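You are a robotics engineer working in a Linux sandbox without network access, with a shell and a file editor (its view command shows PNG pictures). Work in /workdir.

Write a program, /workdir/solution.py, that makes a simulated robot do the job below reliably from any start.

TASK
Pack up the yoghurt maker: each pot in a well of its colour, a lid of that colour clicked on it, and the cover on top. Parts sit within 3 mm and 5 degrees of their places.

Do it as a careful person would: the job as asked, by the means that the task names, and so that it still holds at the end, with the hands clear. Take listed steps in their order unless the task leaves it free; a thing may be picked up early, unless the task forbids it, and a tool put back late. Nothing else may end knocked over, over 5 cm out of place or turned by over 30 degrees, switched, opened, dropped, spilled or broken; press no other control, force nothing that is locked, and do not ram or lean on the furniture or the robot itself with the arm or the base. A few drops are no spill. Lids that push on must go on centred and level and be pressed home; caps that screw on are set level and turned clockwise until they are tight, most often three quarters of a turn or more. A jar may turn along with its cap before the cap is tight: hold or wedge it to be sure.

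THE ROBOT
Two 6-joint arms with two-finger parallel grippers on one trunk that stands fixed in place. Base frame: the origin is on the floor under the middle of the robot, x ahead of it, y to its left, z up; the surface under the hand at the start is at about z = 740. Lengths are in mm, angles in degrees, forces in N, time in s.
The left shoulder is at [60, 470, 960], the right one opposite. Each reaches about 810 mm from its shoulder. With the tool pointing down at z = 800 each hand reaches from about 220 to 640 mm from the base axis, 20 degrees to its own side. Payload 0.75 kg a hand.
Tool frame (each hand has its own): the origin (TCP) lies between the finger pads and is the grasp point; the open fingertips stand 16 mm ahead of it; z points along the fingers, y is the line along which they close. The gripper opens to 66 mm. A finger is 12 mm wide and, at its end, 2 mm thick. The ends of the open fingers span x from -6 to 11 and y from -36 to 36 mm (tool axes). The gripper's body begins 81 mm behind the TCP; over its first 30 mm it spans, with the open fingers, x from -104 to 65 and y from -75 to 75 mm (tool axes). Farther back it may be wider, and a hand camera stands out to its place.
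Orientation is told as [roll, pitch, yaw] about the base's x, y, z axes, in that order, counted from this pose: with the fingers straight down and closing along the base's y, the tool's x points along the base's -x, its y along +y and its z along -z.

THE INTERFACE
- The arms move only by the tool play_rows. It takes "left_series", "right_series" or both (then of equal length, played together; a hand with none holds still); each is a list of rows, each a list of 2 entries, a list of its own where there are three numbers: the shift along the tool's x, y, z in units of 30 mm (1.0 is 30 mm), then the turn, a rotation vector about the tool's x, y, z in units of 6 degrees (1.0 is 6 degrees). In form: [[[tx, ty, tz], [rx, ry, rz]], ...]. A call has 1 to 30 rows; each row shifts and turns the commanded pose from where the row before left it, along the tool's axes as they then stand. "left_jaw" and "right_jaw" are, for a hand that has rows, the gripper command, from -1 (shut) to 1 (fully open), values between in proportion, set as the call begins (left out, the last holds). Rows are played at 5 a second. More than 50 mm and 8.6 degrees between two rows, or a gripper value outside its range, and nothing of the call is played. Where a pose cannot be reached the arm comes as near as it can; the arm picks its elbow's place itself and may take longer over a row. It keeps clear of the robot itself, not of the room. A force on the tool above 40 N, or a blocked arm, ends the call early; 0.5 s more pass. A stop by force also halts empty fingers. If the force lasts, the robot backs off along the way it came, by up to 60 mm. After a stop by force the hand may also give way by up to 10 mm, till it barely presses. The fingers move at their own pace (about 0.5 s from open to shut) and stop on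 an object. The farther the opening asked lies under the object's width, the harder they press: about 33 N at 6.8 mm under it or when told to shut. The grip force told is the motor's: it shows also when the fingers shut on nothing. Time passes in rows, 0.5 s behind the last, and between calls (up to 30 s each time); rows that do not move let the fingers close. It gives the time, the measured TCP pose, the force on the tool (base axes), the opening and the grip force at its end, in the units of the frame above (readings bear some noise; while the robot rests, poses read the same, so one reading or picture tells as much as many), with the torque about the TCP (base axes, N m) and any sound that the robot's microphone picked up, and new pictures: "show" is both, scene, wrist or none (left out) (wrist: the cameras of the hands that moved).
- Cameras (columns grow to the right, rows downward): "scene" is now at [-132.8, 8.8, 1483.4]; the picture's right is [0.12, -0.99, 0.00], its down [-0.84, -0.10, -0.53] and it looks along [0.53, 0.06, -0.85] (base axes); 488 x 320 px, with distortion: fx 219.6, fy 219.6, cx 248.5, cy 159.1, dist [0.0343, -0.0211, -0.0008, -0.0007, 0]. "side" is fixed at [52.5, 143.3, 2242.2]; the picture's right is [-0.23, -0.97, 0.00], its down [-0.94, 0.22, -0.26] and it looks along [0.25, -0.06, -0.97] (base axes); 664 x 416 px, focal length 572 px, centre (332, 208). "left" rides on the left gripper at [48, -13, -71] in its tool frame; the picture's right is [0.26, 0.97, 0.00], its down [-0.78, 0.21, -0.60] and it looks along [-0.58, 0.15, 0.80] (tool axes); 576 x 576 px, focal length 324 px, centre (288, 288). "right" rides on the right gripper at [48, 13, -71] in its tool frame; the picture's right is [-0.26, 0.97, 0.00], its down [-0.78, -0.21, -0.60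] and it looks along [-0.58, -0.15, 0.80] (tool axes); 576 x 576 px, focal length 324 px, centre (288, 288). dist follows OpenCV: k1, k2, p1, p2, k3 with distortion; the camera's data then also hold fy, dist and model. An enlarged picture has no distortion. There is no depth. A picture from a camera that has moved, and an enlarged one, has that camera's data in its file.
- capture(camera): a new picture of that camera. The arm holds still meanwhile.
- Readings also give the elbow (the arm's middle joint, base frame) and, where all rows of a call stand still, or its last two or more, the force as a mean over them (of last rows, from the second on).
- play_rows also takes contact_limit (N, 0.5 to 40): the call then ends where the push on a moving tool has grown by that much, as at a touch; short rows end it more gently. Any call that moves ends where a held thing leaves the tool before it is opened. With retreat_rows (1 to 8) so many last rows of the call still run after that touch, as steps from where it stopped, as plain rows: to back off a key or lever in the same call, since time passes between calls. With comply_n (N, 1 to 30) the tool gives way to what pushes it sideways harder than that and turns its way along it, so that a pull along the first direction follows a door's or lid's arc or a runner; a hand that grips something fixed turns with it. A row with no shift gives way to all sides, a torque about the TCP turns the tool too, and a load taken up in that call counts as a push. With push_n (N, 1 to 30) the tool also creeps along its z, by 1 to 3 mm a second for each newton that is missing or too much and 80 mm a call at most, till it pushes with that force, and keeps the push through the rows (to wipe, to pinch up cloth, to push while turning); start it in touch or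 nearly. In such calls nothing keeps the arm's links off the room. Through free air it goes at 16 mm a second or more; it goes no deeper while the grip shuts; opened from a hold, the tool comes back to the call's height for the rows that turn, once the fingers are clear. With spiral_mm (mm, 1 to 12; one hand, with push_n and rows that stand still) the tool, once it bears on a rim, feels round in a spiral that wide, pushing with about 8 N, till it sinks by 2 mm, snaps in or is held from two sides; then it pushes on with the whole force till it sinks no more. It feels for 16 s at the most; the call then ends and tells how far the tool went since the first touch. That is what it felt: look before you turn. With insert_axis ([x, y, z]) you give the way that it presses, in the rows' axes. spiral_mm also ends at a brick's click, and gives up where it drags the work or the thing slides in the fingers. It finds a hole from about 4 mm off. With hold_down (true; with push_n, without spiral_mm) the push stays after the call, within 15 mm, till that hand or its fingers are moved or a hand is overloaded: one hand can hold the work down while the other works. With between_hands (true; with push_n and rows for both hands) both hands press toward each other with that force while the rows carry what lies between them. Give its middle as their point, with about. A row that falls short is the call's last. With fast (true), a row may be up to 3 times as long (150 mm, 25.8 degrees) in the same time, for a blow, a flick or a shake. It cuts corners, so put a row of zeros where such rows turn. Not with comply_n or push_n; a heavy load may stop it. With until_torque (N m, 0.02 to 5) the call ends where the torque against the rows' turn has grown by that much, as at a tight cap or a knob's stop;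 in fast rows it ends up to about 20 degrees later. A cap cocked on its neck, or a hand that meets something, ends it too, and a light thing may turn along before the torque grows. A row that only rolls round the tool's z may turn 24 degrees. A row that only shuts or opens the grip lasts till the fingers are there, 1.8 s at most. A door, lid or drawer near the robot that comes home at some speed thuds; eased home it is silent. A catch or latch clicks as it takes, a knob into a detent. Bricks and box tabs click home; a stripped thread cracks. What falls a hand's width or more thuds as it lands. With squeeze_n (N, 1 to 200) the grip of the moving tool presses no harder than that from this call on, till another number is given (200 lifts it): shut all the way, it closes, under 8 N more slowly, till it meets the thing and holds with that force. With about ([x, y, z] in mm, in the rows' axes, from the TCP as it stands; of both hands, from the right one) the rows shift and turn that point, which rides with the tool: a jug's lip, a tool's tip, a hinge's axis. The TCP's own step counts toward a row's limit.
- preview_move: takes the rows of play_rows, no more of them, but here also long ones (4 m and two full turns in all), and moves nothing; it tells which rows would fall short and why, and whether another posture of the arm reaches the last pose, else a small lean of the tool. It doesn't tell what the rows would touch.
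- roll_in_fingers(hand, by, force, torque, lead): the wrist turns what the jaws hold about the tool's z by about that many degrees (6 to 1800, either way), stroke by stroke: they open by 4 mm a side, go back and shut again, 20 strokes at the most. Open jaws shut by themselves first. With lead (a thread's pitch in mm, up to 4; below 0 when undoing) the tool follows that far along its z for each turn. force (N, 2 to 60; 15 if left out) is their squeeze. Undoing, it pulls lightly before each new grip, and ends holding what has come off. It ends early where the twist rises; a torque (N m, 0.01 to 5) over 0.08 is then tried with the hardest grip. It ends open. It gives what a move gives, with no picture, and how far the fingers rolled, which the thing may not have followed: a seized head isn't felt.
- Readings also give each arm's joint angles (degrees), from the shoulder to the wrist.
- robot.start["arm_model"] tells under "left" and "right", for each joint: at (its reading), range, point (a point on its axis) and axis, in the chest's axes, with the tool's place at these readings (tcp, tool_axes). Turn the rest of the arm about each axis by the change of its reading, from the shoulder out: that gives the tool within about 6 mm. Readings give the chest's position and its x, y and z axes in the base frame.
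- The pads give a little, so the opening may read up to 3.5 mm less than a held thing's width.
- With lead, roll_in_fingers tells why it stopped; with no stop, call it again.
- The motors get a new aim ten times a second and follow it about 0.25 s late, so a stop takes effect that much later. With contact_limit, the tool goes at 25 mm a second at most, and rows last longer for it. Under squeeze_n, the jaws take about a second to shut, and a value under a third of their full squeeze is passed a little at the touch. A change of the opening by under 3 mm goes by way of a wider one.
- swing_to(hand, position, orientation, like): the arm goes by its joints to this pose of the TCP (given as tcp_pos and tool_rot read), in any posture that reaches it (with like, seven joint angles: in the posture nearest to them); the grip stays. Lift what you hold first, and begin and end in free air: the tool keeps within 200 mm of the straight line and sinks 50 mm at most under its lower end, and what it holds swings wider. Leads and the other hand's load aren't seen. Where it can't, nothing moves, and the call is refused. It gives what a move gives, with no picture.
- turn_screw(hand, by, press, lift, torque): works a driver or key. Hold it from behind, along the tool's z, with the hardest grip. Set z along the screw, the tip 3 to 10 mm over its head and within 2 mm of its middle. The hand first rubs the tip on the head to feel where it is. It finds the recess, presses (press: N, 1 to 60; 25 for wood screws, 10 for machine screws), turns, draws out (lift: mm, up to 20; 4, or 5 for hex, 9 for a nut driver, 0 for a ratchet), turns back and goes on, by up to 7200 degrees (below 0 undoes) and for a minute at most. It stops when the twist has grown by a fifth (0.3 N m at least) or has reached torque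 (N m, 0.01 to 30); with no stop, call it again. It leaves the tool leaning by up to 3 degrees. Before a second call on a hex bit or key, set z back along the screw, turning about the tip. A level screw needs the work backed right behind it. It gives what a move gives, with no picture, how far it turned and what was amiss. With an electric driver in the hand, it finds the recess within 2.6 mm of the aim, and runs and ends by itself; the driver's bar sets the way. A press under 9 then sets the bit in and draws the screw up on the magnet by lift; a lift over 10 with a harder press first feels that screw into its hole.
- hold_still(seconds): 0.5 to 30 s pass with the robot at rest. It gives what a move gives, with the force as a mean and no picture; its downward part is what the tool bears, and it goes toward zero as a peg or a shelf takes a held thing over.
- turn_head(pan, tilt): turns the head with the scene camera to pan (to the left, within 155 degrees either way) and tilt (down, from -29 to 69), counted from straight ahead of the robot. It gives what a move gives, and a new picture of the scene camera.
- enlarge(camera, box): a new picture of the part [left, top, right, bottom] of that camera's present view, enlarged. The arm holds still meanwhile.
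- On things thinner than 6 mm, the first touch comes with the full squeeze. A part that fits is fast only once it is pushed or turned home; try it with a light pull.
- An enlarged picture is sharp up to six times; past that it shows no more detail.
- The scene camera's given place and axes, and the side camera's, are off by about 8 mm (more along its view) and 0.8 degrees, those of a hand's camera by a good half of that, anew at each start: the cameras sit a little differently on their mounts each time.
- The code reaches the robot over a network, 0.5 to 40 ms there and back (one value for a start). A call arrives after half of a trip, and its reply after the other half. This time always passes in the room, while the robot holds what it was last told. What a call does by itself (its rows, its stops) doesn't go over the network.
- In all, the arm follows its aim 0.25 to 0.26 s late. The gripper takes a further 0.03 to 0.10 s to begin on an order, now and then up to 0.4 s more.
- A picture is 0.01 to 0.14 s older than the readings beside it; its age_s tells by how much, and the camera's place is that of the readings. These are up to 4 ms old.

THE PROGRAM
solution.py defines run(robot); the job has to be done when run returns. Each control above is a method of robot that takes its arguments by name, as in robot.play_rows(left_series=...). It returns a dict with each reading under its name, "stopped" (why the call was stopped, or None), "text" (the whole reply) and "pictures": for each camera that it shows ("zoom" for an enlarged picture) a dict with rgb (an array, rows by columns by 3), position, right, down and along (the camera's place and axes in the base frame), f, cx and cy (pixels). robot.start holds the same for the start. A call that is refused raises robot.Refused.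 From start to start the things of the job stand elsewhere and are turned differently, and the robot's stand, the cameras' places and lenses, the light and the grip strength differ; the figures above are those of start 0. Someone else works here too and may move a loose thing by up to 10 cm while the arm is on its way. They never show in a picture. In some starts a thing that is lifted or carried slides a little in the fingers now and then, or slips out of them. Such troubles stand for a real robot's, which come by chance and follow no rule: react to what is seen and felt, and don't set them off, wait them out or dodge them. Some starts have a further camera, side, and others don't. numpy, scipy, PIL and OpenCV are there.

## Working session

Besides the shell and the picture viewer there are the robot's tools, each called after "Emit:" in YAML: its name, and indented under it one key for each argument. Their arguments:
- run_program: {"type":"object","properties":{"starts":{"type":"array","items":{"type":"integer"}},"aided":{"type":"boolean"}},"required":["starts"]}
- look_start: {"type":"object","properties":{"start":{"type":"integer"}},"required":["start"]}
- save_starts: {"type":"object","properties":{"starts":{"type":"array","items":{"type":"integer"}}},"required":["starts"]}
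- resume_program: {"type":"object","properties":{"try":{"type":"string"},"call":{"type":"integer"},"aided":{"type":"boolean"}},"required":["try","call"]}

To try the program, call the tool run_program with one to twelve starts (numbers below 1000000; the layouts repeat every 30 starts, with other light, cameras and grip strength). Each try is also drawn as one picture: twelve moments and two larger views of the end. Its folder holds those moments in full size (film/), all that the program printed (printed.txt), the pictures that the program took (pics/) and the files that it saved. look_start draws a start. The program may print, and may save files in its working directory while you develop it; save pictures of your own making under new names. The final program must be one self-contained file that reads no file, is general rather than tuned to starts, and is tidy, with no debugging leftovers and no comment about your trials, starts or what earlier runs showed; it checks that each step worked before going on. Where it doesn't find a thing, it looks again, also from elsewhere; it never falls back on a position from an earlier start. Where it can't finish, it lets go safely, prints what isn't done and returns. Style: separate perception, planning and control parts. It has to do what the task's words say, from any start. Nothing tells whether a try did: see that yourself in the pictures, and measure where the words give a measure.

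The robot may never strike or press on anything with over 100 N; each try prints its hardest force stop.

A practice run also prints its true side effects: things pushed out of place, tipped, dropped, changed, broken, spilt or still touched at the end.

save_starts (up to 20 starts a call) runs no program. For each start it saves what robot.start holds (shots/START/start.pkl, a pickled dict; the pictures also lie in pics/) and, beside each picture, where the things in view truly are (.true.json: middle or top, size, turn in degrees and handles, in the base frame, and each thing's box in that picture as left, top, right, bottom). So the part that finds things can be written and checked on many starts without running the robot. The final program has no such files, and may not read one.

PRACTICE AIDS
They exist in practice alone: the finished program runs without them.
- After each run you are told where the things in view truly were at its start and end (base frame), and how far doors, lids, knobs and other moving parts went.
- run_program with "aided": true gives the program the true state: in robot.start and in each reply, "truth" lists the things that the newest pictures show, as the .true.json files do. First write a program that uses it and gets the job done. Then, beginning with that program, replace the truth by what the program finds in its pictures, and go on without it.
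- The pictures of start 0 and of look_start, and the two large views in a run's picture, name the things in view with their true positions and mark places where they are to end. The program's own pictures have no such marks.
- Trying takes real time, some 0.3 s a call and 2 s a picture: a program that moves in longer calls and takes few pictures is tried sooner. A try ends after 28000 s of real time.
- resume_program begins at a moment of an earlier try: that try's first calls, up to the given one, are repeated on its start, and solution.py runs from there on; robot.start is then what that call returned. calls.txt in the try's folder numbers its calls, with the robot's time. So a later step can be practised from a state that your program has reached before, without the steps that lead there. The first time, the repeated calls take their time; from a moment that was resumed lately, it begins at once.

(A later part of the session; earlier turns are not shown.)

```bash
cd /workdir && ls && wc -l src/* solution.py && cat S D L env.sh
```

```text
B
D
L
S
build.py
env.sh
exp1.py
exp10.py
exp2.py
exp3.py
exp4.py
exp5.py
exp6.py
exp7.py
exp8.py
exp9.py
final_v1.py
final_v2.py
full.py
pics
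runs
sc1.py
sc2.py
sc3.py
sc4.py
sc5.py
sc6.py
shots
solution.py
src
src_v1
src_v2
src_v3
src_v4
src_v5
src_v6
start0
tools
views
   166 src/a_geometry.py
   233 src/b_shapes.py
   297 src/c_percep.py
   631 src/c_world.py
   371 src/d_plan.py
   211 src/e_control.py
   163 src/f_watch.py
   219 src/g_handle.py
   100 src/h_job.py
     5 src/i_run.txt
    42 src/z_dev.py
  2374 solution.py
  4812 total
#!/bin/bash
cd /workdir; python tools/s.py "$@"
#!/bin/bash
for r in /workdir/runs/$1_*; do echo == ${r##*/}; grep "DROPPED\|SETBACK\|END\|MOVE\|SHOVE\|look [1-9]" $r/log.txt | grep -v "staged drop" | awk '/DROPPED/{k=2;l=2} /MOVE/{if(k-->0)print; next} /look/{if(l-->0)print; next} {print}' | cut -c1-150; done
#!/bin/bash
# L [glob]: the log of the newest run
cat $( (ls -d /workdir/runs/*${1}*; [ -n "$1" ] && ls -d /workdir/runs/${1} 2>/dev/null) | tail -1)/log.txt | cut -c1-${2:-200}
export OMP_NUM_THREADS=1 OPENBLAS_NUM_THREADS=1 MALLOC_TRIM_THRESHOLD_=1000000000 MALLOC_MMAP_THRESHOLD_=1000000000
```

```bash
cd /workdir && cat src/c_world.py
```

```text
# ======================================================================================
# Perception: the map of the table
# ======================================================================================

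STOCK = {("cover", BLUE): 1, **{(kind, colour): 2 for kind in ("pot", "lid") for colour in (RED, YELLOW, BLUE)}}
SEAT_Z = {"pot": WELL_FLOOR_Z, "lid": WELL_FLOOR_Z + LID_SEAT_Z, "cover": DECK_Z}
PATCH_Z = {"pot": 35.0, "lid": 10.0, "cover": 75.0}  # the height of the middle of a part's colour
LODGED_Z = RING_Z + 22  # the least height of the middle of a pot or lid that is stuck aslant in the base
MOVED_BY = 130.0
NEAR = 380.0  # only from nearer than this does a part's size in the picture tell its height


@dataclass(eq=False)
class Thing:
    kind: str
    colour: int
    pose: np.ndarray
    doubt: float  # how far off the pose may be, in mm
    lost: bool = False
    held: bool = False
    packed: bool = False

    def __str__(self):
        return f"{COLOURS[self.colour]} {self.kind}" if self.kind in ("pot", "lid") else self.kind

    @property
    def sort(self):
        return self.kind, self.colour

    @property
    def solids(self):
        return [(self.pose, solid) for solid in SHAPES[self.kind].solids]

    @property
    def opaque(self):
        return self.solids[self.kind == "cover":]

    @property
    def points(self):
        return apply(self.pose, edge_points(self.kind))

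    @property
    def middle(self):
        return apply(self.pose, SHAPES[self.kind].height / 2 * UP)

    @property
    def fallen(self):
        return tilt_of(self.pose) > 45

    @property
    def clicked(self):
        return self.packed and self.kind == "lid"

    def lose(self):
        self.lost, self.held, self.packed = True, False, False


def edge_points(kind):
    return np.vstack([solid.edge_points() for solid in SHAPES[kind].solids])


def top_of(kind, pose):
    return apply(pose, SHAPES[kind].height * UP)


def tilt_of(pose):
    return angle_between(pose[:3, 2], UP)


def levelled(kind, pose):
    """The pose set upright, or squarely upside down, about the part's top."""
    axis = UP if pose[2, 2] > 0 else -UP
    return frame(turn_onto(pose[:3, 2], axis) @ pose[:3, :3], top_of(kind, pose) - SHAPES[kind].height * axis)


def resting(kind, rotation, place):
    """The pose of a part, turned this way, whose middle is above a place and whose lowest point is level with it."""
    pose = frame(rotation, place - rotation[:, 2] * SHAPES[kind].height / 2)
    return shifted(pose, (place[2] - apply(pose, edge_points(kind))[:, 2].min()) * UP)


def overturned(kind):
    """The change of pose that puts a part upside down and leaves its outline as it is."""
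    return frame(rot(0, 180), SHAPES[kind].solids[0].top * UP)


def attitudes(kind):
    """The ways in which a fallen part may lie, apart from those that look alike."""
    if kind == "cover":
        return [rot(2, yaw) @ rot(0, roll) @ rot(1, pitch) for yaw in range(0, 180, 15)
                for roll, pitch in ((0, 0), (-18, 0), (18, 0), (0, -15), (0, 15))]
    tilts = np.arange(0, 181 if kind == "pot" else 91, 18)
    return [rot(2, yaw) @ rot(1, tilt) for tilt in tilts
            for yaw in np.linspace(0, 360, 1 + int(19 * np.sin(np.radians(tilt))), endpoint=False)]


def pinched(pose):
    """Whether a part at this pose in the tool frame has its axis along the fingers' closing line."""
    return abs(pose[1, 2]) > 0.7


def squared(kind, pose):
    """A part's pose in the tool frame once the closing fingers have centred and squared it."""
    if pinched(pose):
        return pose
    up, across = unit(pose[:3, 2] * [1, 0, 1]), np.array([0, 1, 0])
    return frame(np.c_[np.cross(across, up), across, up], top_of(kind, pose) * [1, 0, 1] - SHAPES[kind].height * up)


def sight_load(view, load, tool, grip):
    """Looks for a part in the fingers, where it may have slid or swung about their closing line."""
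    kind, colour, held = load.kind, load.colour, tool @ inverse(grip)
    kept = fit(view, kind, colour, held, [0.3, 2, 0.2, 3, 0.5, 3], 2.5)
    if kept.support > (0.8 if kind == "lid" else 0.65):
        return kept

    def credit(sighting):
        """Poses far apart may show much the same outline, so the lesser change is preferred."""
        change = pose_to_twist(inverse(held) @ sighting.pose)
        return sighting.merit - 0.005 * norm(change[:3]) - 0.01 * norm(change[3:])

    guesses = [swung(tool, rot(1, swing), GRIP_POINT) @ frame(position=slide * UP) @ inverse(grip)
               for swing in (0, -10, 10, -20, 20, -35, 35) for slide in (0, 8, 16, 24)]
    guesses = [held, *shortlist(view, kind, colour, guesses, 12, 6)]
    moved = max((fit(view, kind, colour, tool @ squared(kind, inverse(tool) @ guess), [3, 5, 0.2, 5, 2, 5], reach)
                 for guess in guesses for reach in (1.5, 3)), key=credit)
    return moved if credit(moved) > credit(kept) + 0.05 else kept


def right_way_round(view, lid, hidden):
    """A lid's outline is the same either way up, but its open side shows a bright rim round a shaded hollow."""
    eye = apply(inverse(lid), view.eye) - LID_HEIGHT / 2 * UP
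    sees_top = eye[2] > 0
    face = LID_HEIGHT * sees_top * UP
    rings = np.array([apply(lid, spokes(36) * (LID_RADIUS - inset) + face) for inset in (2.1, 6.2)])
    pixels = view.pixels(rings)
    shows = view.holds(pixels).all(0) & ~hidden(rings[0], view.eye) & ~hidden(rings[1], view.eye)
    if shows.sum() < 12 or abs(unit(eye)[2]) < 0.45 or norm(eye) > 300:
        return lid
    rim, within = np.log(sample(view.image, pixels).sum(-1) + 0.05)[:, shows]
    contrast = np.median(rim - within)
    return lid @ overturned("lid") if (contrast > 0.3 if sees_top else contrast < 0.1) else lid


def neck_shows(view, pot, hidden):
    """From -1 to 1: whether a cream band, paler than its surroundings, shows where a pot at this pose has its neck."""
    near_side = NECK_RADIUS * rot(2, heading_of(apply(inverse(pot), view.eye)) + np.linspace(-55, 55, 15))[..., 0]
    bands = np.array([apply(pot, near_side + (POT_HEIGHT + rise) * UP) for rise in (-3, 6)])
    pixels, behind_body = view.pixels(bands), hider([(pot, SHAPES["pot"].solids[0])], 0.5)(bands[0], view.eye)
    shows = view.holds(pixels).all(0) & ~hidden(bands[0], view.eye) & ~hidden(bands[1], view.eye) & ~behind_body
    if shows.sum() < 4:
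        return 0
    neck, past = sample(view.maps[WHITE], pixels)[:, shows]
    creamy = 0.5 + 7.5 * neck + 50 * chroma(sample(view.image, pixels)[0, shows], 0.12)[0]
    return np.clip(min(np.median(neck - np.maximum(past, -0.45)) / 0.15, np.median(creamy)), -1, 1)


def mouth_shows(view, pot, within):
    """Whether the pale ring round a pot's mouth shows inside the outline of these solids."""
    rings = apply(pot, spokes(36) * np.array([13, 20, 22.3, 24.5])[:, None, None] + POT_HEIGHT * UP)
    pixels = view.pixels(rings)
    inside = view.holds(pixels).all(0) & hider(within, -1)(2 * rings[2] - view.eye, view.eye)
    paleness = sample(view.maps[WHITE], pixels)[:, inside]
    return inside.sum() > 12 and np.percentile(paleness[1:].max(0) - paleness[0], 60) > 0.25


def by_its_neck(view, colour, sighting, hidden):
    """A fallen pot's outline is much the same either way round, so its neck has to tell the ends apart."""
    guess = sighting.pose @ overturned("pot")
    fits = [sighting, *(fit(view, "pot", colour, start, [12, 12, 1, 10, 10, 10], 4, hidden)
                        for start in (guess, align(view, "pot", colour, guess, 14, hidden)))]
    supports, necks = np.transpose([(each.support, neck_shows(view, each.pose, hidden)) for each in fits])
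    best = np.argmax(supports + 0.45 * necks + [0.05, 0, 0])
    return fits[best]._replace(support=supports.max() * (0.8 + 0.2 * necks[best]))


def glimpsed(thing, sighting):
    """Whether the little that a load leaves to be seen of the base's rings is enough to tell a small shift."""
    shift = norm(apply(sighting.pose, WELLS) - apply(thing.pose, WELLS)).max()
    return thing.kind == "base" and sighting.shown > 0.025 and sighting.support > 0.65 and shift < 8


def hider(solids, margin=2.5):
    """Makes a test of which points these solids, each with its pose, hide from an eye."""
    solids = [(inverse(pose), solid) for pose, solid in solids]

    def hidden(points, eye):
        result = np.zeros(len(points), bool)
        for to_local, solid in solids:
            result |= solid.hides(apply(to_local, points), apply(to_local, eye), margin)
        return result

    return hidden


def distance_to(solids, points):
    """The distance of each point from the nearest of these solids."""
    nearest = np.full(points.shape[:-1], 1e3)
    for pose, solid in solids:
        nearest = np.minimum(nearest, solid.distance(apply(inverse(pose), points)))
    return nearest


class World:
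    """Where the things are."""

    def __init__(self):
        self.base, self.things, self.boards = None, [], []
        self.vacant = []  # kinds and places that a close look proved wrong; they are less readily believed again
        self.table = outline(grid(*WORK_AREA.T))

    def others(self, *without):
        return [thing for thing in [self.base, *self.things] if thing not in without]

    def solids(self, *without):
        return [solid for thing in self.others(*without) for solid in thing.solids]

    def ground(self, points):
        """Height of the table or board under each point."""
        on_board = distance_to(self.boards, points * [1, 1, 0] + (TABLE_Z + 1) * UP) < 0
        return TABLE_Z + BOARD_SIZE[2] * on_board

    def relief(self, points, margin, without):
        """Height of the tallest thing that may be within a margin of each point."""
        heights = np.where(points[..., 0] < STAND_FRONT, STAND_TOP, TABLE_Z)
        bodies = [(thing.points, 1.5 * thing.doubt) for thing in self.others(without)]
        for body, slack in bodies + [(apply(pose, box.edge_points()), 0) for pose, box in self.boards]:
            heights = np.maximum(heights, body[:, 2].max() * (beyond(outline(body), points) < margin + slack))
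        return heights

    def overhang(self, points):
        """How far points stick out over the known table's back and ends, where walls and the leaflet may be."""
        return beyond(self.table[self.table[:, 0] > -0.9], points)

    def mark_out_table(self):
        """The table is known to reach as far as the things that stand on it."""
        bodies = [apply(pose, solid.edge_points()) for pose, solid in self.solids() + self.boards]
        self.table = outline(np.vstack(bodies))

    def seat(self, kind, well=None):
        return self.base.pose @ frame(position=SEAT_Z[kind] * UP + (0 if well is None else WELLS[well]))

    def mouth(self, well):
        """The seat for a lid, on the pot as it stands in its well."""
        seat = self.seat("lid", well)
        offset = (top_of("pot", self.packed("pot", well).pose) - seat[:3, 3]) * [1, 1, 0]
        return shifted(seat, unit(offset) * min(0.7 * norm(offset), WELL_RADIUS - POT_RADIUS))

    def sits(self, thing, well):
        """Whether a thing sits in its place in the base, as far as a look can tell."""
        offset = (inverse(self.seat(thing.kind, well)) @ thing.pose)[:3, 3]
        return not thing.lost and norm(offset[:2]) < 8 and abs(offset[2]) < 6 and tilt_of(thing.pose) < 6

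    def packed(self, kind, well):
        """The thing that was packed in this place, if any."""
        seat = self.seat(kind, well)[:2, 3]
        return next((thing for thing in self.things
                     if thing.kind == kind and thing.packed and norm(thing.pose[:2, 3] - seat) < 20), None)

    def open_wells(self, kind):
        """The places that still lack a part of this kind; the cover's place is None."""
        return [well for well in ([None] if kind == "cover" else range(len(WELLS))) if not self.packed(kind, well)]

    def stage(self):
        """The kind of part whose turn it is; None once all are packed."""
        return next((kind for kind in ("pot", "lid", "cover") if self.open_wells(kind)), None)

    def on_base(self, thing):
        return beyond(outline(self.base.points), thing.middle) < 0

    def lodged(self, thing):
        return thing.kind != "cover" and 20 < tilt_of(thing.pose) < 160 and self.on_base(thing)

    def lodgings(self, kind):
        """Poses in which a dropped part may stick in the base: a pot cocked in a well, a lid on edge among pots."""
        places = {"pot": WELLS[self.open_wells("pot")], "lid": (WELLS[[0, 2]] + WELLS[4]) / 2}.get(kind, [])
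        return [self.base.pose @ frame(rotation, place + (LODGED_Z + 2) * UP - rotation[:, 2] * SHAPES[kind].height / 2)
                for place in places for rotation in attitudes(kind) if -0.4 < rotation[2, 2] < 0.99]

    def intrusion(self, kind, pose):
        """How deep a part at this pose would reach into those that are packed."""
        solids = [solid for thing in self.things if thing.packed for solid in thing.solids]
        return max(-distance_to(solids, apply(pose, edge_points(kind))).min(), 0)

    def rests(self, kind, poses, *without):
        """Whether a part at each of these poses would lie on something and in nothing."""
        solids = [solid for thing in self.others(*without) if not thing.lost for solid in thing.solids]
        points, middles = apply(poses, edge_points(kind)), apply(poses, SHAPES[kind].height / 2 * UP)
        above_ground = (points[..., 2] - self.ground(points)).min(-1)
        return ((distance_to(solids, middles) > (-35 if kind == "cover" else -5)) & (above_ground > -12)
                & (np.minimum(above_ground, distance_to(solids, points).min(-1)) < 14))

    def missing(self, kind, colour):
        known = sum(thing.sort == (kind, colour) and not thing.lost for thing in self.things)
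        return STOCK.get((kind, colour), 0) - known

    @property
    def lacking(self):
        """How many things are nowhere to be seen."""
        return self.base.lost + sum(self.missing(*sort) for sort in STOCK)

    def vacate(self, thing):
        """Takes a thing as lost because a close look missed it."""
        self.vacant.append((thing.kind, thing.middle))
        thing.lose()

    def disproofs(self, thing):
        return sum(kind == thing.kind and norm(place - thing.middle) < 25 for kind, place in self.vacant)

    def place(self, thing, pose, doubt):
        """Notes where a thing is; what is in the base moves with it."""
        if thing is self.base:
            for content in self.things:
                if self.on_base(content) and not content.held:
                    content.pose = pose @ inverse(thing.pose) @ content.pose
        elif thing not in self.things:
            self.things.append(thing)
        thing.pose, thing.doubt, thing.lost = pose, doubt, False


class Mapper:
    """Keeps the map up to date from one view."""

    def __init__(self, world, view, doubt_per_mm, hand=()):
        self.world, self.view, self.doubt_per_mm, self.hand = world, view, doubt_per_mm, hand
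< truncated lines 326-381 >
...if kind == "base" or (kind == "cover" and thing.packed):
            return fit(view, kind, thing.colour, levelled(kind, guess), [0.1, 0.1, turn, 10, 10, 0.5], 4, hidden)
        free = fit(view, kind, thing.colour, guess, [lean, lean, turn, 10, 10, rise], 4, hidden)
        slant = min(tilt_of(free.pose), 180 - tilt_of(free.pose))
        if kind == "pot" and slant > 45:
            return by_its_neck(view, thing.colour, free, hidden)
        if free.support < 0.3 or slant > (45 if kind == "lid" else 15):
            return free
        level = fit(view, kind, thing.colour, levelled(kind, free.pose), [0.1, 0.1, turn, 5, 5, rise],
                    2 + slant / 10, hidden)
        seen_so_before = thing.doubt < 1.2 and slant > 8 and angle_between(free.pose[:3, 2], thing.pose[:3, 2]) < 5
        leeway = 0.1 if kind == "cover" else -0.03 if seen_so_before else 0.03
        return level if slant < 3 or level.support > free.support - leeway else free

    def is_packed_pot(self, lid):
        """Whether what looks like a loose lid is a pot in the base, open or with a lid of its own."""
        close = [(other, lid.middle - other.middle) for other in self.world.things
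                 if other.packed and other.colour == lid.colour and norm(lid.middle - other.middle) < 60]
        return any(mouth_shows(self.view, other.pose, lid.solids) if other.kind == "pot"
                   else norm(offset[:2]) < 20 and offset[2] < 10 for other, offset in close)

    def mistaken(self, thing, sighting):
        """Whether a standing pot or lid explains a sighting better, as the ends of these parts look much alike."""
        seen = Thing(thing.kind, thing.colour, sighting.pose, 0)
        if thing.kind == "lid" and not thing.packed and self.is_packed_pot(seen):
            return True
        rivals = {"lid": ["pot"], "pot": ["lid", "pot"] if seen.fallen else ["lid"]}.get(thing.kind, [])
        for kind in rivals * (not thing.packed):
            rival = self.standing(kind, thing.colour, self.view.pixels(seen.middle))
            second = self.sight(rival, 45, thing)
            rival.pose = second.pose
            needed = 0.65 if kind == "pot" else max(sighting.support + 0.12, 0.65)
            if (second.shown > 0.2 and second.support > needed and tilt_of(rival.pose) < 15
                    and self.overlaps(seen, rival) and self.world.rests(kind, rival.pose, thing)):
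                return True
        return False

    def least_shown(self, thing):
        """The share of a thing's edges that must be open to view for a sighting to count."""
        return 0.08 if thing.kind == "base" else 0.25 if self.world.lodged(thing) else 0.35

    def enter(self, thing, pose, doubt):
        seen, least = Thing(*thing.sort, pose, 0), TABLE_Z + LODGED_Z
        if thing.kind == "pot" and self.world.lodged(seen) and seen.middle[2] < least:
            pose = shifted(pose, self.view.at_height(self.view.pixels(seen.middle), least) - seen.middle)
        if thing.kind == "lid":
            pose = right_way_round(self.view, pose, self.hider(thing))
        self.world.place(thing, pose, doubt)

    def check(self, thing, wanted):
        """Confirms a thing where it is thought to be, or takes it as lost if it plainly is not there."""
        least_shown, best_support = self.least_shown(thing), 0
        for reach in [0] if thing.packed else [2 * (self.doubt(thing.pose) + thing.doubt) + 4, 25, 0]:
            sighting = self.sight(thing, reach)
            best_support = max(best_support, sighting.support)
            seen = (sighting.shown > least_shown and sighting.support > 0.5) or glimpsed(thing, sighting)
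            exposed = sighting.shown > 2 * least_shown
            if seen or not (wanted or exposed):
                break
        suspect = (thing.fallen or (thing.kind == "lid" and self.world.on_base(thing))
                   or any(self.world.missing(kind, thing.colour) for kind in ("pot", "lid")))
        if suspect and self.mistaken(thing, sighting):
            thing.lose()
        elif seen:
            self.confirm(thing, sighting, wanted)
        elif exposed and best_support < 0.25 and not self.veiled(thing):
            if self.near(thing.pose):
                self.world.vacate(thing)
            thing.lose()

    def confirm(self, thing, sighting, wanted):
        self.confirmed.append(thing)
        doubt = self.doubt(thing.pose) / sighting.shown ** 0.5
        moved = norm(top_of(thing.kind, sighting.pose) - top_of(thing.kind, thing.pose))
        better = wanted or thing.lost or moved > 2 * (doubt + thing.doubt) + 2 or doubt < 1.5 * thing.doubt
        if better and not thing.clicked:
            self.enter(thing, sighting.pose, doubt)

    def follow_lids(self):
        """Where the base's rings cannot be made out, the lids on its pots tell how far the map is off."""
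        base = self.world.base
        sightings = [(lid, self.sight(lid, 12)) for lid in self.world.things if lid.clicked and not base.lost]
        shifts = [top_of("lid", sighting.pose) - top_of("lid", lid.pose) for lid, sighting in sightings
                  if sighting.shown > 0.4 and sighting.support > 0.6 and tilt_of(sighting.pose) < 5]
        shifts = [shift for shift in shifts if abs(shift[2]) < 3]
        LOG("    lids", np.round(shifts, 1).tolist())
        if shifts:
            error = np.sum(shifts, axis=0) * [1, 1, 0] / (len(shifts) + 0.7)
            self.world.place(base, shifted(base.pose, error), base.doubt)

    def veiled(self, thing):
        """Whether a thing is seen through the cover, or is a part that stands behind the load."""
        screens = [other.solids[0] for other in self.world.others(thing)
                   if other.kind == "cover" or (other.held and thing.kind != "base")]
        return hider(screens)(np.array([thing.middle, top_of(thing.kind, thing.pose)]), self.view.eye).any()

    def patches(self, colour):
        """The middle pixels and areas of the patches of a colour that no known thing explains."""
        view, base = self.view, self.world.base
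        bodies = [apply(pose, solid.edge_points()) for thing in self.world.things
                  if thing.colour == colour and not thing.lost for pose, solid in thing.opaque]
        bodies += [apply(base.pose, well + Cylinder(RING_RADIUS, DECK_Z, RING_Z).edge_points())
                   for well, ring in zip(WELLS, WELL_COLOURS) if ring == colour]
        strange = np.ones(view.size[::-1], np.uint8)
        for body in bodies:
            points = apply(inverse(view.pose), body)
            if points[:, 2].min() > 0:
                cv2.fillConvexPoly(strange, cv2.convexHull(np.int32(np.clip(view.project(points), -9999, 9999))), 0)
        strange = cv2.erode(strange, np.ones((7, 7))) * (view.maps[colour] > 0.5)
        _, _, sizes, middles = cv2.connectedComponentsWithStats(strange)
        for pixel, size in zip(middles[1:], sizes[1:, cv2.CC_STAT_AREA]):
            place = view.at_height(pixel, TABLE_Z + 40)
            area = size * (apply(inverse(view.pose), place)[2] / view.focal) ** 2
            if (350 < area < 30000 and self.plain(place) and beyond(self.world.table, place) < MOVED_BY
                    and not hider(self.hand, 0)(place[None], view.eye)[0]):
                yield pixel, area

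    def identity(self, found):
        """Which thing a find may be: a lost one, a new one, or one that stood close by; or None."""
        alike = sorted((thing for thing in self.world.things if thing.sort == found.sort),
                       key=lambda thing: norm(thing.middle - found.middle))
        if self.world.missing(*found.sort):
            return next((thing for thing in alike if thing.lost), found)
        return next((thing for thing in alike if not (thing.held or thing.packed or thing in self.confirmed)
                     and norm(thing.middle - found.middle) < MOVED_BY), None)

    def accept(self, found, sighting):
        """Enters a find in the map if it is credible."""
        found.pose = sighting.pose
        thing = self.identity(found)
        kin = [other for other in self.world.others(thing)
               if other.colour == found.colour and not (other.lost or other.packed)]
        if not thing or any(self.overlaps(found, other) and norm(found.middle - other.middle) < 60 for other in kin):
            return False
        unexpected = found.kind == "cover" or not (thing.lost or thing is found)
        disproofs = self.world.disproofs(found)
        if (sighting.shown < self.least_shown(found) + 0.05
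                or sighting.support < min(0.6 + 0.12 * (unexpected + disproofs), 0.85)
                or (disproofs and not self.near(found.pose))
                or not self.world.rests(found.kind, found.pose) or self.mistaken(found, sighting)):
            return False
        self.enter(thing, found.pose, self.doubt(found.pose))
        thing.packed = thing.kind == "pot" and any(self.world.sits(thing, well) and WELL_COLOURS[well] == thing.colour
                                                   for well in self.world.open_wells("pot"))
        self.confirmed.append(thing)
        return True

    def discover(self):
        """Explains strange patches by upright things that are missing or were moved there; tells whether it did."""
        view, candidates = self.view, []
        for colour in (RED, YELLOW, BLUE):
            for pixel, area in self.patches(colour):
                for kind in PATCH_Z if area < 3000 else ("pot", "lid"):
                    for yaw in range(0, 180, 20 if kind == "cover" else 180):
                        found = self.standing(kind, colour, pixel, yaw)
                        if self.identity(found):
                            candidates.append((self.sight(found, 40), found))
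        count = len(self.confirmed)
        for sighting, found in sorted(candidates, key=lambda candidate: -candidate[0].merit):
            found.pose = sighting.pose
            if sighting.support > 0.4 and self.identity(found):
                if not self.near(found.pose):
                    foot, top = found.pose[:3, 3], top_of(found.kind, found.pose)
                    rest = self.world.ground(foot) if tilt_of(found.pose) < 5 else TABLE_Z + 5
                    found.pose = shifted(found.pose, view.at_height(view.pixels(top), top[2] + rest - foot[2]) - top)
                self.accept(found, self.sight(found, 0))
        return len(self.confirmed) > count

    def seek_fallen(self, kind, colour):
        """Tries a missing part, from close by, in the base's open seats and in every attitude."""
        view, world = self.view, self.world
        found = Thing(kind, colour, np.eye(4), 0)
        hidden, rotations = self.hider(found), np.array(attitudes(kind))
        middle = SHAPES[kind].height - (HANDLE_SIZE[2] if kind == "cover" else SHAPES[kind].height) / 2
        seats = [shifted(world.seat(kind, well), 4 * UP) for well in world.open_wells(kind)]
        guesses = shortlist(view, kind, colour, filter(self.near, seats), 10, 2, hidden)
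        guesses += shortlist(view, kind, colour, filter(self.near, world.lodgings(kind)), 14, 12, hidden)
        for pixel, _ in sorted(self.patches(colour), key=lambda patch: -patch[1])[:3]:
            poses = np.vstack([frame(rotations, view.at_height(pixel, TABLE_Z + z) - middle * rotations[..., 2])
                               for z in range(10, 150, 18)])
            if self.near(poses[-1]):
                guesses += shortlist(view, kind, colour, poses[world.rests(kind, poses)], 16, 6, hidden)
        spread = [12, 12, 8 if kind == "cover" else 1, 10, 10, 10]
        sightings = [fit(view, kind, colour, guess, spread, 5, hidden) for guess in guesses]
        if kind == "pot":
            sightings = [by_its_neck(view, colour, sighting, hidden) if tilt_of(sighting.pose) > 45 else sighting
                         for sighting in sightings if sighting.support > 0.3]
        for sighting in sorted(sightings, key=lambda each: 0.02 * world.intrusion(kind, each.pose) - each.merit):
            found.pose = sighting.pose
            edge_on = kind == "lid" and abs(unit(view.eye - found.middle) @ found.pose[:3, 2]) < 0.3
            unclear = tilt_of(found.pose) > 15 and (edge_on or sighting.shown < 0.55)
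            if (unclear and not (world.lodged(found) and sighting.support > 0.75)) or self.accept(found, sighting):
                break


# ======================================================================================
# Perception: calibration of the joints' offsets and the cameras' mounts
# ======================================================================================

BASE_SPREAD = np.array([0.03, 0.03, 3, 20, 20, 0.3])
JOINT_SPREAD = np.array([1.0, 0.7, 0.7, 1.5, 1.5, 3.0])
HAND_MOUNT_SPREAD = np.array([0.4, 0.4, 0.4, 4, 4, 6])
SCENE_MOUNT_SPREAD = np.array([0.7, 0.7, 0.7, 7, 7, 12])
MODEL_NOISE = np.array([0.05, 0.05, 0.05, 0.2, 0.2, 0.2])


class Fix:
    """A sighting kept in the camera's own frame, so that it can be held against any calibration."""

    def __init__(self, view, sighting):
        self.pose = inverse(view.pose) @ sighting.pose
        spread = inverse(sighting.weight + 1e-6 * np.eye(6)) + np.diag(MODEL_NOISE ** 2)
        self.whiten = np.linalg.cholesky(inverse(spread)).T

    def misfit(self, camera, pose):
        return self.whiten @ pose_to_twist(inverse(camera @ self.pose) @ pose)


def solve(misfits, spread):
    """The most likely unknowns, given their spread about zero and the misfits that they leave."""
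    return spread * least_squares(lambda x: np.r_[misfits(x * spread), x], np.zeros(len(spread)),
                                  loss="soft_l1", f_scale=3.0, ftol=1e-5).x


def calibrate_arms(fingers, shots, base):
    """Gives the base's pose, and each arm's joint offsets and camera mount.

    For each arm, fingers holds a fix of its fingers, and shots pairs of joint readings and a fix of the base.
    """

    def unpack(x):
        return base @ twist_to_pose(x[:6]), {arm: (own[:6], arm.told_mount @ twist_to_pose(own[6:]))
                                             for arm, own in zip(shots, x[6:].reshape(-1, 12))}

    def misfits(x):
        true_base, arms = unpack(x)
        found = []
        for arm, (offsets, mount) in arms.items():
            found += [fingers[arm].misfit(mount, np.eye(4))] if arm in fingers else []
            found += [fix.misfit(arm.kinematics.forward(reading + offsets) @ mount, true_base)
                      for reading, fix in shots[arm]]
        return np.concatenate(found)

    return unpack(solve(misfits, np.r_[BASE_SPREAD, np.tile(np.r_[JOINT_SPREAD, HAND_MOUNT_SPREAD], len(shots))]))


def calibrate_scene(camera, fix, base):
    """The correction of the scene camera's pose that puts its fix on the base's known pose."""
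    return twist_to_pose(solve(lambda x: fix.misfit(camera @ twist_to_pose(x), base), SCENE_MOUNT_SPREAD))
```

```bash
cd /workdir && sed -n 324,384p src/c_world.py; cat src/f_watch.py
```

```text
    def __init__(self, world, view, doubt_per_mm, hand=()):
        self.world, self.view, self.doubt_per_mm, self.hand = world, view, doubt_per_mm, hand
        self.confirmed = []

    def update(self, *wanted):
        """Checks the wanted and the loose things that are in view, then seeks the missing; gives those seen."""
        for thing in sorted(self.world.others(), key=lambda thing: thing.lost):
            in_view = self.view.holds(self.view.pixels(thing.middle), -150 * (thing.kind == "base"))
            if not in_view or thing.held or not (thing in wanted or (self.plain(thing.middle) and not thing.packed)):
                continue
            if thing.lost and thing.kind != "base":
                self.accept(copy(thing), self.sight(thing, 25))
            else:
                self.check(thing, thing in wanted)
        if self.world.base in wanted and self.world.base not in self.confirmed:
            self.follow_lids()
        while self.discover() and self.world.lacking:
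            pass
        for kind, colour in STOCK:
            if self.world.missing(kind, colour):
                self.seek_fallen(kind, colour)
        return self.confirmed

    def doubt(self, pose):
        return self.doubt_per_mm * norm(pose[:3, 3] - self.view.eye)

    def near(self, pose):
        return bool(norm(pose[:3, 3] - self.view.eye) < NEAR)

    def plain(self, point):
        """Whether the line of sight is steep enough to tell how far off a point is."""
        return unit(self.view.eye - point)[2] > 0.4

    def hider(self, thing, *without):
        others = [other for other in self.world.others(thing, *without) if not other.lost]
        return hider([*self.hand, *(solid for other in others for solid in other.opaque
                                    if (thing.kind, other.kind) != ("cover", "base"))])

    def standing(self, kind, colour, pixel, yaw=0):
        """A part that stands on the table where its colour shows at a pixel."""
        foot = self.view.at_height(pixel, TABLE_Z + BOARD_SIZE[2] / 2 + PATCH_Z[kind]) - PATCH_Z[kind] * UP
        return Thing(kind, colour, frame(rot(2, yaw), foot), 0)

    def overlaps(self, thing, other):
        """Whether the middle of either thing shows within the other's outline."""
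        eye = self.view.eye
        return any(hider(a.opaque)(2 * b.middle[None] - eye, eye)[0] for a, b in ((thing, other), (other, thing)))

    def sight(self, thing, reach, *without):
        """Looks for a thing within reach of where it is thought to be; takes it as level unless it plainly is not."""
        view, kind, guess, hidden = self.view, thing.kind, thing.pose, self.hider(thing, *without)
        if reach:
            top, was = top_of(kind, align(view, kind, thing.colour, guess, reach, hidden)), top_of(kind, guess)
            guess = shifted(guess, view.at_height(view.pixels(top), was[2]) - was)
        lean, turn = {"base": (0.1, 1), "cover": (3, 8)}.get(kind, (8, 1))
        whole = view.holds(view.pixels(top_of(kind, guess) + 25 * spokes(4))).all()
        rise = 5 if self.near(guess) and whole else 0.5
        if kind == "base" or (kind == "cover" and thing.packed):
            return fit(view, kind, thing.colour, levelled(kind, guess), [0.1, 0.1, turn, 10, 10, 0.5], 4, hidden)
        free = fit(view, kind, thing.colour, guess, [lean, lean, turn, 10, 10, rise], 4, hidden)
        slant = min(tilt_of(free.pose), 180 - tilt_of(free.pose))
# ======================================================================================
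# Control: the looks that keep the map and the calibration right
# ======================================================================================

HAND_DOUBT, SCENE_DOUBT = 0.004, 0.005  # mm per mm of distance
HEAD_POSES = ((0, 50), (8, 55), (-8, 45))
# Views of the hand's camera: its distance, the hand's pitch and the hand's turn.
CALIBRATION_VIEWS = ((330, 0, 0), (260, -10, 65), (380, 25, 10), (250, -25, 0), (260, -10, -65), (230, 5, 0))
CLOSE_VIEWS = ((250, -20, 0), (250, -10, 60), (250, -10, -60))


class Watcher:
    """Takes the cameras to where they are needed and feeds their pictures to the map."""

    def __init__(self, robot, world, planner, arms):
        self.robot, self.world, self.planner, self.arms = robot, world, planner, arms
        self.scene_mount = None

    def park(self, but=None):
        for arm in self.arms:
            if arm is not but and norm(arm.tool[:3, 3] - parked(arm.kinematics)[:3, 3]) > 60:
                arm.travel(flight(arm, parked(arm.kinematics)))

    def nearest_first(self, point):
        return sorted(self.arms, key=lambda arm: norm(arm.kinematics.shoulder - point))

    def scene_pictures(self, pan, tilt):
        """Enlarged pictures that together cover the work area."""
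        self.park()
        whole = self.robot.turn_head(pan=pan, tilt=tilt)["pictures"]["scene"]
        lens = Lens(whole, told_pose(whole))
        pixels = np.clip(lens.pixels(grid(*WORK_AREA.T, [TABLE_Z, TABLE_Z + 90])), 0, lens.size)
        tile = np.round(lens.size / 2.9)
        low = np.minimum(pixels.min(0), lens.size - tile)
        high = np.maximum(pixels.max(0) - tile, low)
        counts = np.ceil((high - low) / (tile - 8)).astype(int) + 1
        boxes = (np.r_[corner, corner + tile].astype(int) for corner in grid(*map(np.linspace, low, high, counts)))
        return [self.robot.enlarge(camera="scene", box=box.tolist())["pictures"]["zoom"] for box in boxes]

    def begin(self):
        """Finds the base, calibrates the arms and cameras on it, and maps the table."""
        world = self.world
        for head in HEAD_POSES:
            pictures = self.scene_pictures(*head)
            told = told_pose(pictures[0])
            sighting = find_base(overhead(pictures, told))
            if sighting.support > 0.4:
                break
        else:
            raise Setback("the base is nowhere to be seen")
        world.base = Thing("base", None, shifted(sighting.pose, (TABLE_Z - sighting.pose[2, 3]) * UP), 1.5)
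        self.calibrate()
        self.scene_mount = calibrate_scene(told, Fix(Lens(pictures[0], told), sighting), world.base.pose)
        view = overhead(pictures, told @ self.scene_mount)
        world.boards = find_boards(view)
        Mapper(world, view, SCENE_DOUBT).update()
        world.mark_out_table()

    def calibrate(self):
        """Shows the base to both hands' cameras from several sides, and solves for what their readings lack."""
        base, first_guess = self.world.base, self.world.base.pose
        fingers, shots = {}, {}
        for arm in self.nearest_first(base.middle):
            self.park(but=arm)
            views, shots[arm] = [arm.first_view], []
            for distance, pitch, turn in CALIBRATION_VIEWS:
                tool = self.planner.viewpoint(arm, top_of("base", base.pose), distance, pitch, turn)
                if tool is None:
                    continue
                arm.travel(flight(arm, tool))
                views.append(arm.view())
                sighting = find_fingers(views, arm.tool)
                if sighting.merit > 0.75:
                    fingers[arm] = Fix(views[-1], sighting)
                view, sighting = self.sight_base(arm, views[-1])
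                if sighting.support > 0.6 and sighting.shown > 0.3:
                    shots[arm].append((arm.reading, Fix(view, sighting)))
                    base.pose, solved = calibrate_arms(fingers, shots, first_guess)
                    for each, (offsets, mount) in solved.items():
                        each.offsets, each.mount = offsets, mount
            LOG(arm.side, "cal", len(shots[arm]), *(a.offsets for a in self.arms), base.pose[:3, 3])
            if len(shots[arm]) < 3 or arm not in fingers:
                raise Setback(f"the {arm.side} camera does not see the base and its fingers well")

    def sight_base(self, arm, view):
        """Fits the empty base freely, in an enlarged picture if it shows small."""
        hidden, spread = hider(arm.solids), [4, 4, 4, 20, 20, 20]
        guess = align(view, "base", None, self.world.base.pose, 50, hidden)
        sighting = fit(view, "base", None, guess, spread, 10, hidden)
        pixels = view.pixels(apply(sighting.pose, edge_points("base")))
        side = np.ptp(pixels, axis=0).max()
        if side < 300 and sighting.support > 0.4:
            corner = np.clip(pixels.mean(0) - side / 2, 0, view.size - side)
            view = arm.enlarged_view(np.r_[corner, corner + side])
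            sighting = fit(view, "base", None, sighting.pose, spread, 3, hidden)
        return view, sighting

    def look(self, arm, *wanted):
        """Updates the map, and the grip on what the hand holds, from the hand's camera; gives the things seen."""
        view, load = arm.view(), arm.load
        if load:
            sighting = sight_load(view, load, arm.tool, arm.grip)
            arm.load_seen = arm.holds(load.kind, arm.grip) and sighting.merit > 0.28
            LOG("  in hand", pose_to_twist(arm.grip @ inverse(arm.tool) @ sighting.pose), sighting[2:], arm.gap)
            if arm.load_seen:
                arm.grip = inverse(sighting.pose) @ arm.tool
            load.pose = arm.tool @ inverse(arm.grip)
        _all = self.world.others(); _was = [t.pose for t in _all]; _t0 = _time.process_time()  # LOG
        seen = Mapper(self.world, view, HAND_DOUBT, arm.solids).update(*wanted)
        LOG("  look %.1fs" % (_time.process_time() - _t0), len(seen), *["LOST " + str(t) for t in _all if t.lost], *["UNSEEN " + str(t) for t in wanted if t not in seen], *[f"{t} {(top_of(t.kind, t.pose) - top_of(t.kind, b)).round(1)}" + " tilt %.0f" % tilt_of(t.pose) * (tilt_of(t.pose) > 3) for t, b in zip(_all, _was) if t in seen and (t in wanted or norm(t.pose[:3, 3] - b[:3, 3]) > 10)])
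        return seen

    def look_at(self, point, distance, pitch, turn, *wanted):
        """Looks at a point with the nearest hand that can."""
        for arm in self.nearest_first(point):
            tool = self.planner.viewpoint(arm, point, distance, pitch, turn)
            if tool is not None:
                self.park(but=arm)
                arm.travel(flight(arm, tool))
                return self.look(arm, *wanted)
        return []

    def survey(self):
        """Updates the map from the scene camera; gives the places where a missing thing's colour shows."""
        world, pictures = self.world, self.scene_pictures(*HEAD_POSES[0])
        view = overhead(pictures, told_pose(pictures[0]) @ self.scene_mount)
        if world.base.lost:
            sighting = find_base(view)
            if sighting.support > 0.3:
                world.place(world.base, sighting.pose, 8)
        mapper = Mapper(world, view, SCENE_DOUBT)
        mapper.update()
        LOG("  survey", [str(t) for t in world.things if t.lost], world.lacking)
        patches = [patch for colour in {colour for kind, colour in STOCK if world.missing(kind, colour)}
                   for patch in mapper.patches(colour)]
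        return [view.at_height(pixel, TABLE_Z + 30) for pixel, _ in sorted(patches, key=lambda patch: -patch[1])[:3]]

    def search(self):
        """Seeks what is missing: where it was, where the scene camera hints, and then place by place."""
        world = self.world
        for place in [thing.middle for thing in world.others() if thing.lost]:
            self.search_at(place, CLOSE_VIEWS[:2])
        if world.lacking:
            for place in self.survey():
                self.search_at(place, CLOSE_VIEWS)
        self.search_at(world.base.middle, CLOSE_VIEWS)
        for place in world.base.middle + grid([-110, 150], np.arange(-3, 4) * 200, [0]):
            if beyond(world.table, place) < 50:
                self.search_at(place, CLOSE_VIEWS[:1])

    def search_at(self, place, views):
        for view in views:
            if self.world.lacking:
                self.look_at(place, *view)

    def inspect(self, *things):
        """Looks at things in the base, from several sides if need be; tells whether it saw them all."""
        unseen = set(things)
        for view in CLOSE_VIEWS:
            if not all(thing.lost for thing in unseen):
                unseen -= set(self.look_at(np.mean([thing.middle for thing in unseen], axis=0), *view, *unseen))
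        return not unseen
```

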